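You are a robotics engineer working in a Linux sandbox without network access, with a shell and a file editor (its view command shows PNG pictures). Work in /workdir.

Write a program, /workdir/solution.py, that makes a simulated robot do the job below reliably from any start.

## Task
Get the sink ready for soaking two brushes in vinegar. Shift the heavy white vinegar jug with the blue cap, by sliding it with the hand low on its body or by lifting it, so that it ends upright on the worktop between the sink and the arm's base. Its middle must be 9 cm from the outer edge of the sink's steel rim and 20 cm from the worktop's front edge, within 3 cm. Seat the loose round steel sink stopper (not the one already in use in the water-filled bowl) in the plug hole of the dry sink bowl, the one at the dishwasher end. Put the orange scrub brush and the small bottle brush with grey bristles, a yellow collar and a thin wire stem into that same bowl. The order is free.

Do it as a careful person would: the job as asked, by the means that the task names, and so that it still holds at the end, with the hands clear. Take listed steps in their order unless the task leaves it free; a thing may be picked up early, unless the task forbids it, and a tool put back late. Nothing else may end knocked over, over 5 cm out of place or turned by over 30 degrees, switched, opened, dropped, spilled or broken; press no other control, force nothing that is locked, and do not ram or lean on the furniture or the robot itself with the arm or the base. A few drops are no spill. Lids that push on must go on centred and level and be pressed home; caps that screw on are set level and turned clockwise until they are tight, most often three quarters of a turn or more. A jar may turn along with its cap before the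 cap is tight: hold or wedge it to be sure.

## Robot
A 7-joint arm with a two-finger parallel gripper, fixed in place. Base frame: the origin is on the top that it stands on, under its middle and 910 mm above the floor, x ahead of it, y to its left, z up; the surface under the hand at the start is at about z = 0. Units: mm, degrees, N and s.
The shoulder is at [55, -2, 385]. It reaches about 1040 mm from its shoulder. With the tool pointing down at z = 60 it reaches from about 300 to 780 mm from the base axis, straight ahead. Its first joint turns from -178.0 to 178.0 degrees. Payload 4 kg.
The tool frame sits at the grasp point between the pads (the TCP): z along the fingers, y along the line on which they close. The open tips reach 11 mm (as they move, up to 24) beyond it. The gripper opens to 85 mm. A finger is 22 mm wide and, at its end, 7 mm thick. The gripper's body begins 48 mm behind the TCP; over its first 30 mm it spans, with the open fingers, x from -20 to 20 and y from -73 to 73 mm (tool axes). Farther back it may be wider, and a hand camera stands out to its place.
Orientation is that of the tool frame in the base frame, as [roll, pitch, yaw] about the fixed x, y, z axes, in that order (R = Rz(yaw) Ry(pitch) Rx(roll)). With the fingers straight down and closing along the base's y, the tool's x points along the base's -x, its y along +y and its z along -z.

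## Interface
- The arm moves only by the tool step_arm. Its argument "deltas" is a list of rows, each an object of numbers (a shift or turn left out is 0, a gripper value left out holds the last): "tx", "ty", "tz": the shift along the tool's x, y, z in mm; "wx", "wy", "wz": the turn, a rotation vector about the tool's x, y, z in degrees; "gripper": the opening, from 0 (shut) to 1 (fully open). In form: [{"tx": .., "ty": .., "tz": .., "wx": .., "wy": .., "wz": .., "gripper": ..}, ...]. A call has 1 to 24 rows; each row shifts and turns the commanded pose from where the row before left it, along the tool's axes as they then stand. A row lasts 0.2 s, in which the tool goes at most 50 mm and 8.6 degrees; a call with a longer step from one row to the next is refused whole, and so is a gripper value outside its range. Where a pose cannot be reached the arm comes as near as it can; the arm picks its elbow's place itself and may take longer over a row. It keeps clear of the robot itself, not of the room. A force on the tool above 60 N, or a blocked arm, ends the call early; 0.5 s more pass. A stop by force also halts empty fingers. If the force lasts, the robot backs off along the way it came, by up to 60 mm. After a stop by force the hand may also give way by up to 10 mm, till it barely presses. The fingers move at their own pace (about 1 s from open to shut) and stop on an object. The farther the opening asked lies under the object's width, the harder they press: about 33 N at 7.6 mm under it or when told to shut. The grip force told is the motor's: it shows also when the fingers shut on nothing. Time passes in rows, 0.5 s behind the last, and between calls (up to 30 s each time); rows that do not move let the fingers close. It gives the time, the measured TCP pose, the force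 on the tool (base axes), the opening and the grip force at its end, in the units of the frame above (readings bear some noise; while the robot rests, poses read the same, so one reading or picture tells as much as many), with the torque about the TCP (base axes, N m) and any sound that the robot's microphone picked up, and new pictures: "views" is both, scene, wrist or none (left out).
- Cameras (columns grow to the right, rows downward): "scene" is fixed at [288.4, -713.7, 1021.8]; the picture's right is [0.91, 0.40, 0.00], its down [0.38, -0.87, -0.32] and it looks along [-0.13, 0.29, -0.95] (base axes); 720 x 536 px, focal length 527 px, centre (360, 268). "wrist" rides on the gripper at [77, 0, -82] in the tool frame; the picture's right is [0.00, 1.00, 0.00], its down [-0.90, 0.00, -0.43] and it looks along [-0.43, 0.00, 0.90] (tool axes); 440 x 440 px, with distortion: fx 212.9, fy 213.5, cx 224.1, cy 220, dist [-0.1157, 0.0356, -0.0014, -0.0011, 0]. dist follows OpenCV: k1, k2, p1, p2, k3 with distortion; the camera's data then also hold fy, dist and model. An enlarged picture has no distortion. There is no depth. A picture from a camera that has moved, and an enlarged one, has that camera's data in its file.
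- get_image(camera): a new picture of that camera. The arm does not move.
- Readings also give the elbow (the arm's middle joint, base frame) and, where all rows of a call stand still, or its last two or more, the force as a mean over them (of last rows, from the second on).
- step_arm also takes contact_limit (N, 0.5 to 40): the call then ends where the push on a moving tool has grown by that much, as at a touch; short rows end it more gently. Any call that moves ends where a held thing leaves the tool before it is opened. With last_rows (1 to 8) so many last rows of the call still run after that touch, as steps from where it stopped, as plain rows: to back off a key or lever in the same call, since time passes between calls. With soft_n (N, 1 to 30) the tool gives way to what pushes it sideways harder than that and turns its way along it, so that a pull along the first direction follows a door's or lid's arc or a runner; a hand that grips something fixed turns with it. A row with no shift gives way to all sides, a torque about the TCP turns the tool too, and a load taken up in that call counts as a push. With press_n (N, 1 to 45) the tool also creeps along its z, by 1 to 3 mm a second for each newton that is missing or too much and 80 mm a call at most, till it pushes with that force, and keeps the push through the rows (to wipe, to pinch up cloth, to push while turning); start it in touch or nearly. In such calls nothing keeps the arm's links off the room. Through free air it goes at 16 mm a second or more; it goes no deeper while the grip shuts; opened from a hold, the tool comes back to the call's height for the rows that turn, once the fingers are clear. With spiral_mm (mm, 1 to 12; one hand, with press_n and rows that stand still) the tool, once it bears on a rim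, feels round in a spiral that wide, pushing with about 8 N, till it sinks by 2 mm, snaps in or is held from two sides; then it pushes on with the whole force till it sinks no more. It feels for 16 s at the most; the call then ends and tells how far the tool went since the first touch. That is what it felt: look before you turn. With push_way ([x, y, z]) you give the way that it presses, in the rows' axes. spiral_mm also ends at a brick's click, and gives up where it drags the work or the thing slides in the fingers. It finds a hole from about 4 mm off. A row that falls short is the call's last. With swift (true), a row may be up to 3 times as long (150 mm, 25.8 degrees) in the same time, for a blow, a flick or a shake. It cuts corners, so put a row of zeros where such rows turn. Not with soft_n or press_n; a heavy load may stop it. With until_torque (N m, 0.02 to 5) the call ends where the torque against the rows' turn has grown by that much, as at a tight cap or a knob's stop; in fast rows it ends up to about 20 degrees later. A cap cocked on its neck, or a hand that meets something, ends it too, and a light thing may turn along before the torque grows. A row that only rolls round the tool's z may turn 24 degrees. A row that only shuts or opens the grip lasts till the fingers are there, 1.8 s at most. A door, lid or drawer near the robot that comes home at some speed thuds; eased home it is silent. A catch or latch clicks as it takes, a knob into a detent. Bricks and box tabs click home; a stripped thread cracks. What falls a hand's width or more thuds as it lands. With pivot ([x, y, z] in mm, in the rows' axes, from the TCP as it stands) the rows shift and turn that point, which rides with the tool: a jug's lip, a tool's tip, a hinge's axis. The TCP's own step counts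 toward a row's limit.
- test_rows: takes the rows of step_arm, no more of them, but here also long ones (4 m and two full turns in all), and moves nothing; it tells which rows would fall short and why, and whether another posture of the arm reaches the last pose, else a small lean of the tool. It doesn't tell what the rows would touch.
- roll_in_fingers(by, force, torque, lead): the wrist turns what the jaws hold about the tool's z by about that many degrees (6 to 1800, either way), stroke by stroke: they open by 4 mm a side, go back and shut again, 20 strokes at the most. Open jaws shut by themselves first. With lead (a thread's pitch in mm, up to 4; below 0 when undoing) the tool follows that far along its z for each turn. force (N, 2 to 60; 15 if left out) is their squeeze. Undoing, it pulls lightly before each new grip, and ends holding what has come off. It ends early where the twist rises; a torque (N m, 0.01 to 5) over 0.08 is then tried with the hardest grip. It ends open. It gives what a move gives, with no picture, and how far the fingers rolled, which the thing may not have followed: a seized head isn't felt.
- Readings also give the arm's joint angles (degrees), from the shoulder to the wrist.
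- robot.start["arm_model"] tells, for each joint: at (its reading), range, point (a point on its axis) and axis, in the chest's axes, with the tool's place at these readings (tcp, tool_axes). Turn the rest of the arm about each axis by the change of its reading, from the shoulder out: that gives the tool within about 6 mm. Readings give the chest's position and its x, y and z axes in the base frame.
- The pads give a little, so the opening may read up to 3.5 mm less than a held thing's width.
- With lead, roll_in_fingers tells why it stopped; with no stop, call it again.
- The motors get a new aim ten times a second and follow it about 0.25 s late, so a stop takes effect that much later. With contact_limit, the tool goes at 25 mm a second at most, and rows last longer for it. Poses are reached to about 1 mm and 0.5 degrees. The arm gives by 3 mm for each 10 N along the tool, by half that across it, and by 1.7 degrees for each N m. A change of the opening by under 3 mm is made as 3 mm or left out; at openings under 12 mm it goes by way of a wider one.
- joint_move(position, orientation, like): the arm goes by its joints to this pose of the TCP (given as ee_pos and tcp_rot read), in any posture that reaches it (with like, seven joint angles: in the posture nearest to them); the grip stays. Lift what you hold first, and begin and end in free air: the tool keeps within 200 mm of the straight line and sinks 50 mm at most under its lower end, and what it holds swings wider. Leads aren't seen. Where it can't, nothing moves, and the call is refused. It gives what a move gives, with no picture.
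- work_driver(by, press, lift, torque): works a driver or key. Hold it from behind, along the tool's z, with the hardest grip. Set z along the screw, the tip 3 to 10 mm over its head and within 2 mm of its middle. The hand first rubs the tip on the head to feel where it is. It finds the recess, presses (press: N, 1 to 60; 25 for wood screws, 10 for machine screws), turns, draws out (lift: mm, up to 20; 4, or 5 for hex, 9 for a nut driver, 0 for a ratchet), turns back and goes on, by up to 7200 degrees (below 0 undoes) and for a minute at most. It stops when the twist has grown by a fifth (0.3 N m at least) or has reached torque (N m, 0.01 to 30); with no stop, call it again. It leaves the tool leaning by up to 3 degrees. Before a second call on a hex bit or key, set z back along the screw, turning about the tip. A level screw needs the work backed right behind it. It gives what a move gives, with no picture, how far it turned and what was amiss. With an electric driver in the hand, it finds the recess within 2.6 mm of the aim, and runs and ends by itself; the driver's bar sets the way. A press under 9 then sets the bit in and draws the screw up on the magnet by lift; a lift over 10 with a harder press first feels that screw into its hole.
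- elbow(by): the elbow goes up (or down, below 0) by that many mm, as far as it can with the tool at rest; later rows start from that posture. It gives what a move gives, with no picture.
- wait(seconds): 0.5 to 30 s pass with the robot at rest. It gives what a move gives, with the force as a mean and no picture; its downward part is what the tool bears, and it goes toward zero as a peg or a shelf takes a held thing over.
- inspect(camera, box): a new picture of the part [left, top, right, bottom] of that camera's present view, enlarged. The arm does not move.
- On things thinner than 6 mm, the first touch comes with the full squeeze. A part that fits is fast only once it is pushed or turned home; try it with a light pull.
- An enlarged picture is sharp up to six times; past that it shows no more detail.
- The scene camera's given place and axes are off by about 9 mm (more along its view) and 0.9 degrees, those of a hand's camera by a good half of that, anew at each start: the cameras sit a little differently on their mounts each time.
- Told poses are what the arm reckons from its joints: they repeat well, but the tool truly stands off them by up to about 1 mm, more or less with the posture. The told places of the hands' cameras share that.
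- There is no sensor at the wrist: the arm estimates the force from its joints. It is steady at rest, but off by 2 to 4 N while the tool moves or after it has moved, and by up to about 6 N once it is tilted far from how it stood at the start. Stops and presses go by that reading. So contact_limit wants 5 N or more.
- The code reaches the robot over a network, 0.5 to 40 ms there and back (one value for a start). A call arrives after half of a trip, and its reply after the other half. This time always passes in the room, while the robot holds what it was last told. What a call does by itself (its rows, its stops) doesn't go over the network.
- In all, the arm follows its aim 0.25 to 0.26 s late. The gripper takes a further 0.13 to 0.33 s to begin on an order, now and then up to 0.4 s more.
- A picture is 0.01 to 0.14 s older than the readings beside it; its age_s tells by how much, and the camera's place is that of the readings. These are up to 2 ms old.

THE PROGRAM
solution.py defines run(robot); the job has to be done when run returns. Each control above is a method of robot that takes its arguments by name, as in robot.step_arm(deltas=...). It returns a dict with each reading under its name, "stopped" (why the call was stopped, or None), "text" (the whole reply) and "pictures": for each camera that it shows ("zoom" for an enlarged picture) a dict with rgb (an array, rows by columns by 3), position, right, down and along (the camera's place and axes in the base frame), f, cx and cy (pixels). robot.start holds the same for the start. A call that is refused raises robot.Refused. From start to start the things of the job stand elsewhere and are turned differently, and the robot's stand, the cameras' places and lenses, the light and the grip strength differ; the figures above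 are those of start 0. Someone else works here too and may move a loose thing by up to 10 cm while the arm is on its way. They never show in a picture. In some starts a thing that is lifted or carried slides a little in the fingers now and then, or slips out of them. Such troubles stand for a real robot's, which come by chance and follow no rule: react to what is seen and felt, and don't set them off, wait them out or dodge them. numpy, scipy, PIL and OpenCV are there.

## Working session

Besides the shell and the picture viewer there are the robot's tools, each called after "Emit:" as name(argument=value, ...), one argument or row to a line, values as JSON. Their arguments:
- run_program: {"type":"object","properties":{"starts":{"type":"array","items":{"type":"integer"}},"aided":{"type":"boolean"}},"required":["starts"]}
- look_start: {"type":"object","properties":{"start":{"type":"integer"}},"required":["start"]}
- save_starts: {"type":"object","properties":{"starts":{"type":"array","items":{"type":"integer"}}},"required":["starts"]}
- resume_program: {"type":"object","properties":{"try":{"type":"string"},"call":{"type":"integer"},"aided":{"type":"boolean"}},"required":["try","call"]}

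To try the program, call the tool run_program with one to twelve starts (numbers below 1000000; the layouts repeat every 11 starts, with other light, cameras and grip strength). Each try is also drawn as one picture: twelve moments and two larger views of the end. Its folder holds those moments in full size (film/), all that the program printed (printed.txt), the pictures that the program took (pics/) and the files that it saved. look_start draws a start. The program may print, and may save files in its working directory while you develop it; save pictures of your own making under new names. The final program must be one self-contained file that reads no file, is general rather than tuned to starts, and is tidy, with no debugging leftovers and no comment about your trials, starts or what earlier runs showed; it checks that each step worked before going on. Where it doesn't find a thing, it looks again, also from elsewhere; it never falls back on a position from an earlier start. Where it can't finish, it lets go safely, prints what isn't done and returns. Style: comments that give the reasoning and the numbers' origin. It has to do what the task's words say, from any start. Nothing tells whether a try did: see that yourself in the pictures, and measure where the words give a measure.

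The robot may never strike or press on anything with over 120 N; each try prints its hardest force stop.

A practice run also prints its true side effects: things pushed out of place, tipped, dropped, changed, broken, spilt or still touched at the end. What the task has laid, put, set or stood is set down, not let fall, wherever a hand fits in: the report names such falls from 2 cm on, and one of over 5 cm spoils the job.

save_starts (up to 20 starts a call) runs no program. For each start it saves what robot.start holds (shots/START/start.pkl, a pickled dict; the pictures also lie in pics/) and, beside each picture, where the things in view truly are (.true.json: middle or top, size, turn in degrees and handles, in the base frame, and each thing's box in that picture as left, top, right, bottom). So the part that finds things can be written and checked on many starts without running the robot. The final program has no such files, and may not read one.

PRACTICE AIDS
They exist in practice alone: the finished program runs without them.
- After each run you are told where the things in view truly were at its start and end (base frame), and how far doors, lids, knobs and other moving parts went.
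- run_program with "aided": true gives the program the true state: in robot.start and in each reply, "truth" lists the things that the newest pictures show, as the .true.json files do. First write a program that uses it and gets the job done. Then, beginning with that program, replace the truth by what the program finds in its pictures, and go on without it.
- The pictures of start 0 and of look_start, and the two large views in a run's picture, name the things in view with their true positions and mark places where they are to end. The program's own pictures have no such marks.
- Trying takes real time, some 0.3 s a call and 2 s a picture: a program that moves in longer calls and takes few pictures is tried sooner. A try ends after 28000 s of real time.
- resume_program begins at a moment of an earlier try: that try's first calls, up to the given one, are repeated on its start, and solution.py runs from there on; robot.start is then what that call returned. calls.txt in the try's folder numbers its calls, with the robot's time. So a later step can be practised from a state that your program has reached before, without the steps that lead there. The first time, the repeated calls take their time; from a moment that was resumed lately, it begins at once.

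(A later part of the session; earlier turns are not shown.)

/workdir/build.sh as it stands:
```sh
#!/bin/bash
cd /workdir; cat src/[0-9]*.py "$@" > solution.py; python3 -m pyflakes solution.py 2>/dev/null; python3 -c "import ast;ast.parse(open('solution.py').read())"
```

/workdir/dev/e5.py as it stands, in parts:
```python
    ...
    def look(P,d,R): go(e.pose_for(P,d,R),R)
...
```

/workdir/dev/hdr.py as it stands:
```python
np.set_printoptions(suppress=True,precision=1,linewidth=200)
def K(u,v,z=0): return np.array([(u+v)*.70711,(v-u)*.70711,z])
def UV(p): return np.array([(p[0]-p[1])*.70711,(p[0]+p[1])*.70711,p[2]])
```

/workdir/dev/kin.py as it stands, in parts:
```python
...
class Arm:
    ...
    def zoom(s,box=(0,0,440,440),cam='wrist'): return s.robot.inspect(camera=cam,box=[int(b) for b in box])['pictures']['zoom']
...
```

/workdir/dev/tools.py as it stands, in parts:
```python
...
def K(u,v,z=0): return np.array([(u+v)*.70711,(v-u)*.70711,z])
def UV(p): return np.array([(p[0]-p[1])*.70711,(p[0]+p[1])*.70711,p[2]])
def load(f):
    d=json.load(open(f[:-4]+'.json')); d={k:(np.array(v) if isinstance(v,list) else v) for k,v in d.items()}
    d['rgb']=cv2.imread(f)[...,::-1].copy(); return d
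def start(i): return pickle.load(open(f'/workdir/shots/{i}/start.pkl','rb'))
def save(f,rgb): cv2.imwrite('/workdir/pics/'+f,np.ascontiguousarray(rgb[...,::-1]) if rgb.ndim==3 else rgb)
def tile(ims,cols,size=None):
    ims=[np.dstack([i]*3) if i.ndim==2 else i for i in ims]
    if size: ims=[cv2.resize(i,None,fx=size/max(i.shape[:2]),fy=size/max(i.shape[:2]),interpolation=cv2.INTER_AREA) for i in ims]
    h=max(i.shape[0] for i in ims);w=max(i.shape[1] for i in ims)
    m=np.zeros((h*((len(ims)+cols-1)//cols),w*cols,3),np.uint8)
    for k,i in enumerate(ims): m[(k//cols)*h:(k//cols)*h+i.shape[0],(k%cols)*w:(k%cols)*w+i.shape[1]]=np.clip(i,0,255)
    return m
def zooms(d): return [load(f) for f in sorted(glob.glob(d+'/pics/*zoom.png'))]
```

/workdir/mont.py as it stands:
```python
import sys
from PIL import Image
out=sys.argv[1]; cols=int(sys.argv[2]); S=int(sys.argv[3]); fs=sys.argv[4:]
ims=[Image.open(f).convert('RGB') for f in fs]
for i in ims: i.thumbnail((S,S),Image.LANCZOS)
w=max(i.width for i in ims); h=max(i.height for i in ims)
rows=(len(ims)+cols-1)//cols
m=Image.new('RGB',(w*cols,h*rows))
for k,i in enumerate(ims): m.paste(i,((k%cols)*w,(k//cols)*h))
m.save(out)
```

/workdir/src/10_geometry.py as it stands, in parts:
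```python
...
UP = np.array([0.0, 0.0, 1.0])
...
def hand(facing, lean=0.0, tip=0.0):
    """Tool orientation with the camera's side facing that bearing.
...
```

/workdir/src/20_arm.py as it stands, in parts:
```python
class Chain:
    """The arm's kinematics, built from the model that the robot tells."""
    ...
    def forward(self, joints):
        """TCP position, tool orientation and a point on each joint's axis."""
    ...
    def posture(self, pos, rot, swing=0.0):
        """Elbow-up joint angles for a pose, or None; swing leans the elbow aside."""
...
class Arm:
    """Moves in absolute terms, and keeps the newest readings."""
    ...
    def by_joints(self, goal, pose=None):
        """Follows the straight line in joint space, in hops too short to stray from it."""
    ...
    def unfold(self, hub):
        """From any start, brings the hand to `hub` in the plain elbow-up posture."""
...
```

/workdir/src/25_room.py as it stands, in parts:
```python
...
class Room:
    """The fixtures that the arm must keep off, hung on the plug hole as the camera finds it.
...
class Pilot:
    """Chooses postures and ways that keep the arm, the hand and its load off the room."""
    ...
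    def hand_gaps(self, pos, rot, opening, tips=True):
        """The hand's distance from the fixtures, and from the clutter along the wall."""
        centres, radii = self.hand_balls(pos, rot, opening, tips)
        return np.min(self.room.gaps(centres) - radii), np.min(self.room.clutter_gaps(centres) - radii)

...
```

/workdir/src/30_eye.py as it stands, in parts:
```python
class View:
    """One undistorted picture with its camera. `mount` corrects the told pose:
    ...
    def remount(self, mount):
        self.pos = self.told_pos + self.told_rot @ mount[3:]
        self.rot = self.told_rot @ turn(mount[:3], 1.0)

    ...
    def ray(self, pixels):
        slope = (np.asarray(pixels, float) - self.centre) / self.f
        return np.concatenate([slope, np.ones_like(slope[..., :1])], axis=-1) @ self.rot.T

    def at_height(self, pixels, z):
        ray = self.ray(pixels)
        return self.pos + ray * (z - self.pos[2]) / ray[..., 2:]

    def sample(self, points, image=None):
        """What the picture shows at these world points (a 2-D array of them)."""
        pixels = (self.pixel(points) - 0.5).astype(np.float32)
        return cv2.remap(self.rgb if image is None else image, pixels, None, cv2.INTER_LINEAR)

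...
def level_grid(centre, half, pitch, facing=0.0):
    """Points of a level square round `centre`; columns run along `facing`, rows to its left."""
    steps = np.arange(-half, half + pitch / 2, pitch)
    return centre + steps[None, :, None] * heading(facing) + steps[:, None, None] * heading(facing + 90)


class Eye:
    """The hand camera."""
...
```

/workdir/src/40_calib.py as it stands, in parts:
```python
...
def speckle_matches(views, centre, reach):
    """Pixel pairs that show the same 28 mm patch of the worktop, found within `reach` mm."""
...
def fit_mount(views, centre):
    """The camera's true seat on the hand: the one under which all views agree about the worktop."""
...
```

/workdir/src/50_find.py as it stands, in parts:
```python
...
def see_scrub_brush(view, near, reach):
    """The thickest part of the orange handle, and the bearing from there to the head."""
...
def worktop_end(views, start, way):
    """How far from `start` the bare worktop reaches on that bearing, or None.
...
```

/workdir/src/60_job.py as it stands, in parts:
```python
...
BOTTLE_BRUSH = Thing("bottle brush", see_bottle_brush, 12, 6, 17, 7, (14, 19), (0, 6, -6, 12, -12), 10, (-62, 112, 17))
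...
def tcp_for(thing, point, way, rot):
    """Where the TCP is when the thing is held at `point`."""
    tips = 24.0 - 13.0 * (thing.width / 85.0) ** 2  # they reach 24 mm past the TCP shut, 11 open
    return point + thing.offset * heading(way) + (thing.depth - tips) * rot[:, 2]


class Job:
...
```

View /workdir/pics/m1.png

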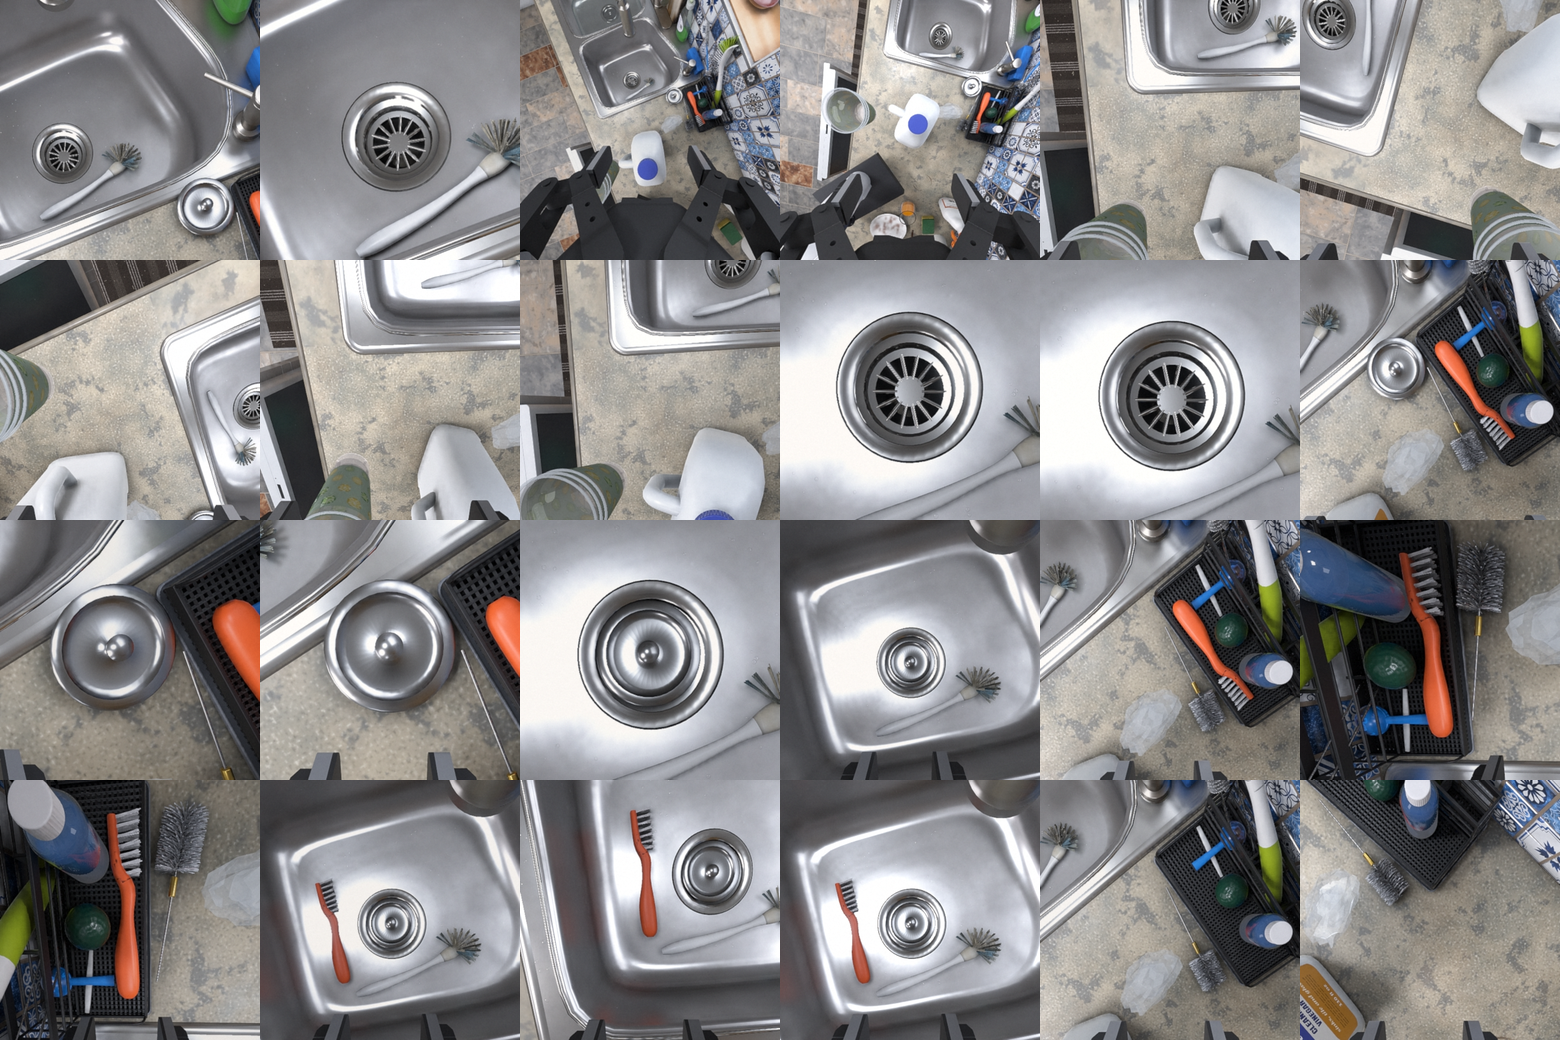

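```bash
cd /workdir/dev; cat > t12.py <<'EOF'
from tools import *
np.set_printoptions(precision=2)
d=sys.argv[1]; P=zooms(d); V=[View(p) for p in P[4:9]]
C=K(475,-12); m=fit_mount(V,C); print(m,[UV(v.pos).round() for v in V])
ms=speckle_matches(V,C,8)
for a,b,p in ms:
    g=a.at_height(p[:,0],0.)-b.at_height(p[:,1],0.); print(V.index(a),V.index(b),len(p),np.median(g,0)[:2],g.std(0)[:2])
def dis(x):
    for v in V: v.remount(x[:6])
    return np.concatenate([a.at_height(p[:,0],x[6])-b.at_height(p[:,1],x[6]) for a,b,p in ms])[:,:2].ravel()
r=least_squares(dis,np.r_[m,0],loss='soft_l1',f_scale=.3); print(r.x,np.median(abs(r.fun)))
J=r.jac[:,:6]; print('sd',np.sqrt(np.diag(np.linalg.inv(J.T@J))*len(J)/10))
for v in V: v.remount(m)
print([worktop_end(V,K(455,-12),-45)+455,worktop_end(V,K(475,-32),45)-32])
grid=level_grid(K(455,-12),260.,1.,-45)[200:321,220:]
save('m1.png',tile([cv2.resize(v.sample(grid)[:,:200],None,fx=1.5,fy=1.5) for v in V],5))
EOF
python3 t12.py /workdir/runs/014_start3; python3 - <<'EOF'
import sys; sys.path.insert(0,'/workdir/dev')
from tools import *
class R: pass
r=R(); r.start=start(3); j=Job(r); j.room=Room(np.array([416,-650,-159.]),-45.); j.pilot=Pilot(j.arm,j.room); j.room.jug=K(337,-126,317)
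rot=hand(-53,19,-6); hv=tcp_for(BOTTLE_BRUSH,K(407,-348,12),-53,rot)-140*rot[:,2]
for sh in [0*UP]+[s*100*rot[:,a] for a in (1,0) for s in (1,-1)]:
    q=j.pilot.posture(hv+sh,rot); print(UV(hv+sh),np.round(j.pilot.hand_gaps(hv+sh,rot,17)),q, q is not None and UV(j.arm.chain.forward(q)[2][3]))
EOF
```

```text
[ 0.68  0.13  0.09 -0.4   7.47 -9.79] [array([475., -11., 491.]), array([490., -55., 499.]), array([491.,  30., 510.]), array([627., -16., 467.]), array([ 452., -117.,  602.])]
0 1 99 [0.09 0.32] [0.14 0.14]
0 2 99 [-0.03  0.43] [0.14 0.14]
0 3 102 [-0.16  0.27] [0.12 0.14]
0 4 98 [-0.03  0.08] [0.11 0.13]
1 2 99 [-0.13  0.11] [0.23 0.2 ]
1 3 102 [-0.26 -0.08] [0.21 0.25]
1 4 101 [-0.14 -0.15] [0.86 0.92]
2 3 102 [-0.14 -0.12] [0.32 0.22]
2 4 91 [-0.03 -0.29] [0.16 0.14]
3 4 96 [ 0.14 -0.17] [0.09 0.25]
[ 0.63  0.25 -0.11 -0.89  6.61 -8.61 -0.73] 0.13639874425955156
sd [ 0.42  1.14  4.14  3.9   6.21 20.24]
[564.0, 139.0]
[ 368.5 -326.9  159.6] [35. 26.] [-99.9  35.9  -0.  115.3 -40.9  15.   86.2] [ 180.  -162.2  725.8]
[ 354.6 -425.4  170. ] [ 18. -53.] [-108.1   40.8   -0.    99.6  -28.1   26.5   79.9] [ 162.3 -205.3  703.1]
[ 382.3 -228.4  149.1] [-54. 125.] [-88.   33.2  -0.  127.7 -88.5   6.1 123.5] [ 207.1 -118.3  737.1]
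[ 462.6 -336.7  192. ] [79. 16.] [-91.1  37.7  -0.  100.6 -17.5  24.   54. ] [ 217.1 -146.5  717.7]
[ 274.4 -317.1  127.2] [43. 36.] [-111.7   37.3   -0.   126.4  -84.5   13.2  142.4] [ 138.  -193.6  719.8]
```

View /workdir/pics/m1.png

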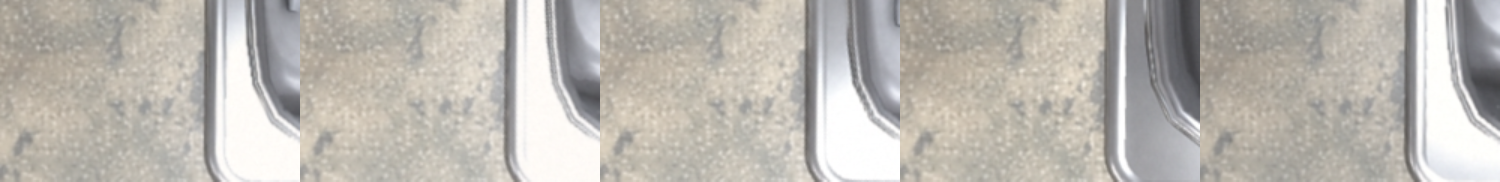

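```bash
cd /workdir/dev; cat > t12.py <<'EOF'
from tools import *
np.set_printoptions(precision=2)
for d,k,C in [('/workdir/runs/014_start3',4,K(475,-12))]+[(d,1,K(480,-90)) for d in sorted(glob.glob('/workdir/runs/012_*'))]:
    P=zooms(d); V=[View(p) for p in P[k:k+5]]; F=[v.f for v in V]
    m=fit_mount(V,C); ms=speckle_matches(V,C,8)
    def dis(x):
        for v,f in zip(V,F): v.remount(x[:6]); v.f=f*(1+x[6]/100)
        return np.concatenate([a.at_height(p[:,0],0)-b.at_height(p[:,1],0) for a,b,p in ms])[:,:2].ravel()
    e0=np.median(abs(dis(np.r_[m,0])))
    r=least_squares(dis,np.r_[m,0],loss='soft_l1',f_scale=.3); print(d[-7:],m,e0.round(3),r.x,np.median(abs(r.fun)).round(3))
d='/workdir/runs/014_start3'; P=zooms(d); m=fit_mount([View(p) for p in P[4:9]],K(475,-12))
for k in (17,18):
    v=View(P[k],m); print(UV(v.pos),UV(see_scrub_brush(v,K(478,-396,29),40)[0]))
print(json.load(open(sorted(glob.glob(d+'/pics/*zoom.json'))[17])))
EOF
python3 t12.py
```

```text
_start3 [ 0.68  0.13  0.09 -0.4   7.47 -9.79] 0.157 [ 0.6   0.16  0.03 -0.47  7.47 -9.7  -0.62] 0.162
_start0 [ 0.37 -0.21  0.19 -1.22 -4.47  8.41] 0.198 [ 0.47 -0.22  0.24 -1.19 -4.47  8.38  0.76] 0.185
_start2 [ 0.09 -0.29  0.07 -2.73 -2.58  8.29] 0.128 [ 0.17 -0.28  0.05 -2.7  -2.57  8.18  0.64] 0.122
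start25 [-0.25 -0.34  0.16  3.24  3.56 -4.65] 0.186 [ 0.01 -0.3  -0.02  3.37  3.63 -5.06  1.89] 0.165
_start4 [-0.06  0.16 -0.62 -2.51 -2.9   4.27] 0.072 [-0.    0.17 -0.68 -2.48 -2.91  4.15  0.46] 0.073
_start9 [ 0.35 -0.08 -0.22  0.99  4.51  7.27] 0.094 [ 0.25 -0.12 -0.09  1.02  4.54  7.34 -0.74] 0.077
[ 450.55 -268.68  257.03] [ 477.06 -395.32   29.  ]
[ 448.35 -368.74  267.83] [ 477.04 -397.51   29.  ]
{'position': [124.9, -505.8, 245.6], 'right': [0.7179, 0.6888, -0.1002], 'down': [0.6862, -0.6762, 0.2682], 'along': [0.1169, -0.2612, -0.9582], 'f': 404.1, 'cx': 405.2, 'cy': 360.6, 'age_s': 0.088}
```

```bash
cd /workdir; d=runs/014_start3; ls $d/film; sed -n 84,112p $d/calls.txt | tr '\n' ';'; ls $d/pics/*zoom.png | tail -n +24 | head -4; python3 - <<'EOF'
import sys; sys.path.insert(0,'/workdir/dev')
from tools import *
for p in zooms('/workdir/runs/014_start3')[22:28]: print(UV(p['position']))
EOF
python3 mont.py pics/m1.png 2 720 $(ls $d/film/* | sed -n '8,9p')
```

```text
00_0s.png
01_24s.png
02_47s.png
03_72s.png
04_90s.png
05_110s.png
06_143s.png
07_175s.png
08_210s.png
09_246s.png
10_296s.png
11_334s.png
84 175.2 s step_arm;85 178.2 s joint_move;86 178.2 s inspect;87 181.5 s joint_move;88 181.5 s inspect;89 183.6 s joint_move;90 185.2 s joint_move;91 185.2 s inspect;92 190.8 s step_arm;93 194.1 s joint_move;94 194.1 s inspect;95 197.4 s joint_move;96 197.5 s inspect;97 199.5 s joint_move;98 201.2 s joint_move;99 201.3 s inspect;100 205.3 s step_arm;101 209.8 s joint_move;102 213.5 s joint_move;103 217.3 s joint_move;104 220.8 s joint_move;105 220.8 s inspect;106 222.9 s joint_move;107 224.5 s joint_move;108 224.5 s inspect;109 228.7 s step_arm;110 233.2 s joint_move;111 236.8 s joint_move;112 240.7 s joint_move;runs/014_start3/pics/104_zoom.png
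runs/014_start3/pics/108_zoom.png
runs/014_start3/pics/110_zoom.png
runs/014_start3/pics/114_zoom.png
[ 466.6 -345.8  432.3]
[ 296.3 -347.6  431.8]
[ 507.4 -331.8  293. ]
[ 707.  -149.9  289.5]
[ 406.7 -349.7  432.2]
[ 509.8 -331.1  292.8]
```

View /workdir/pics/m1.png

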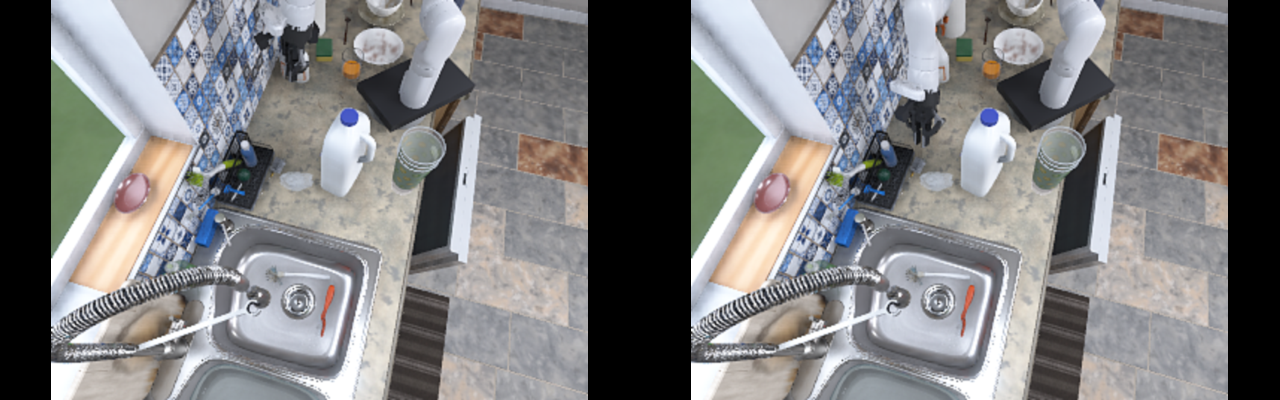

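```bash
cd /workdir; cat > dev/e7.py <<'EOF'
def run(robot):
    a=Arm(robot); e=Eye(a)
    a.unfold(K(420,-100,450))
    for p,R in [(K(330,-130,660),hand(-135,15,-25)),(K(330,-230,620),hand(-135,10,-25)),(K(400,-60,600),hand(-150,30,-25))]:
        q=a.chain.posture(p,R); print(q)
        if q is not None: a.by_joints(q,(p,R)); print(a.stopped,a.joints); e.look()
EOF
./build.sh dev/hdr.py dev/e7.py; python3 - <<'EOF'
import sys; sys.path.insert(0,'/workdir/dev')
from tools import *
c=Chain(start(3))
for t in (25,-25):
  for p,R in [(K(330,-130,660),hand(-135,15,t)),(K(330,-230,620),hand(-135,10,t)),(K(400,-60,600),hand(-150,30,t))]:
    q=c.posture(p,R); print(UV(R[:,2]*100),q, q is not None and UV(c.forward(q)[2][3]))
EOF
```

```text
[ 40.8 -25.9 -87.5] [-75.2 -13.4   0.   77.6   1.   86.9 -62.9] [-44.3  86.8 794.2]
[ 41.6 -17.4 -89.3] [-99.3  -4.1   0.   77.2 -13.8  83.9 -39.2] [ 20.3  64.  804.5]
[ 22.4 -57.8 -78.5] [ -30.4   -1.9   -0.    85.    38.    91.3 -123.5] [ 30.2  33.7 805.3]
[-40.8 -25.9 -87.5] None False
[-41.6 -17.4 -89.3] None False
[-48.3 -38.8 -78.5] None False
```

```bash
cd /workdir; python3 - <<'EOF'
import sys; sys.path.insert(0,'/workdir/dev')
from tools import *
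c=Chain(start(3))
for p,R in [(K(250,-130,630),hand(-135,20,-25)),(K(240,-260,560),hand(-135,20,-20)),(K(300,-60,580),hand(-135,35,-25)),(K(260,-200,600),hand(-135,25,-25))]:
    q=c.posture(p,R); print(UV(R[:,2]*100),q, q is not None and UV(c.forward(q)[2][3]))
EOF
sed -i 's/for p,R in .*/for p,R in [(K(250,-130,630),hand(-135,20,-25)),(K(300,-60,580),hand(-135,35,-25)),(K(260,-200,600),hand(-135,25,-25))]:/' dev/e7.py; ./build.sh dev/hdr.py dev/e7.py
```

```text
[-39.7 -34.2 -85.2] None False
[-32.1 -34.2 -88.3] [-78.7   5.9   0.   78.6  28.   99.3 -49. ] [ 75.4  14.  803.3]
[-34.6 -57.4 -74.2] None False
[-38.3 -42.3 -82.1] [-63.6   6.    0.   74.6  34.1 111.  -56.6] [ 82.4  23.3 803.3]
```

Emit:
run_program(
  starts=[3],
)

```text
start 3: the program ran to its end; ended at 18 s after 7 calls; force stops 0; side effects: none; picture: runs/015_start3/film.png
truly, at the start (base frame, mm): cleaning vinegar jug middle [169.0, -321.0, 157.0], turned 31.0 degrees; sink-side worktop top [293.0, -364.0, 0.0], turned 135.0 degrees; sink stopper middle [139.0, -603.0, 14.0], turned 135.0 degrees; right plug hole top [416.0, -650.0, -176.0], turned 135.0 degrees; bottle brush middle [45.0, -542.0, 15.0], turned 126.0 degrees; right sink bowl top [411.0, -672.0, -159.0], turned 135.0 degrees; scrub brush middle [25.0, -584.0, 27.0], turned 135.0 degrees; big plastic cup middle [280.0, -175.0, 142.0], turned 180.0 degrees; big plastic cup middle [280.0, -175.0, 122.0], turned 112.0 degrees; big plastic cup middle [280.0, -175.0, 103.0], turned 135.0 degrees; vinegar jug cap middle [149.0, -328.0, 309.0], turned 31.0 degrees
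truly, at the end (base frame, mm): cleaning vinegar jug middle [169.0, -321.0, 157.0], turned 31.0 degrees; sink-side worktop top [293.0, -364.0, 0.0], turned 135.0 degrees; sink stopper middle [139.0, -603.0, 14.0], turned 135.0 degrees; right plug hole top [416.0, -650.0, -176.0], turned 135.0 degrees; bottle brush middle [45.0, -542.0, 15.0], turned 126.0 degrees; right sink bowl top [411.0, -672.0, -159.0], turned 135.0 degrees; scrub brush middle [25.0, -584.0, 27.0], turned 135.0 degrees; vinegar jug cap middle [149.0, -328.0, 309.0], turned 31.0 degrees
None
None
[-63.6   6.    0.   74.6  34.1 111.  -56.6]
None [-57.1   5.7   7.5  74.9  33.4 110.5 -56. ]
```

```bash
cd /workdir; d=$(ls -d runs/*/ | tail -1); python3 mont.py pics/m1.png 3 440 $d/pics/*zoom.png
```

```text
(no output)
```

View /workdir/pics/m1.png

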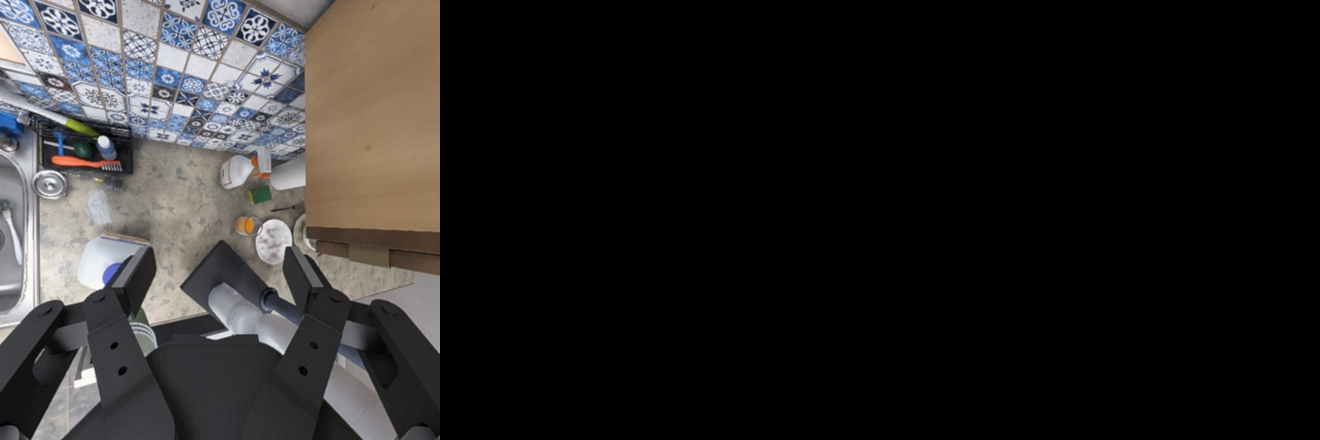

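```bash
cd /workdir/dev; cat > t13.py <<'EOF'
from tools import *
v=View(zooms('/workdir/runs/015_start3')[0],np.array([.68,.13,.09,-.4,7.5,-9.8])); c=UV(v.pos); print(c)
r=UV(v.at_height(np.array([[200.,145]]),0.)[0]); print('wall foot',r)
for W in (-500,r[1]):
    d=UV(v.ray([305,31])); P=c+d*(W-c[1])/d[1]; print('back',P)
    for px in ([306,227],[306,238],[316,251],[438,255],[438,274]):
        d=UV(v.ray(px)); print(px,c+d*(P[0]-c[0])/d[0])
EOF
python3 t13.py
```

```text
[ 309.3 -227.2  705.1]
wall foot [  79.4 -510.6    0. ]
back [  83.7 -500.   501.3]
[306, 227] [  83.7 -216.1  501.8]
[306, 238] [  83.7 -200.2  501.7]
[316, 251] [  83.7 -183.9  518.5]
[438, 255] [  83.7 -197.8  635.1]
[438, 274] [  83.7 -182.3  635.1]
back [  74.9 -510.6  493.4]
[306, 227] [  74.9 -215.6  493.9]
[306, 238] [  74.9 -199.2  493.8]
[316, 251] [  74.9 -182.3  511.2]
[438, 255] [  74.9 -196.7  632.4]
[438, 274] [  74.9 -180.5  632.3]
```

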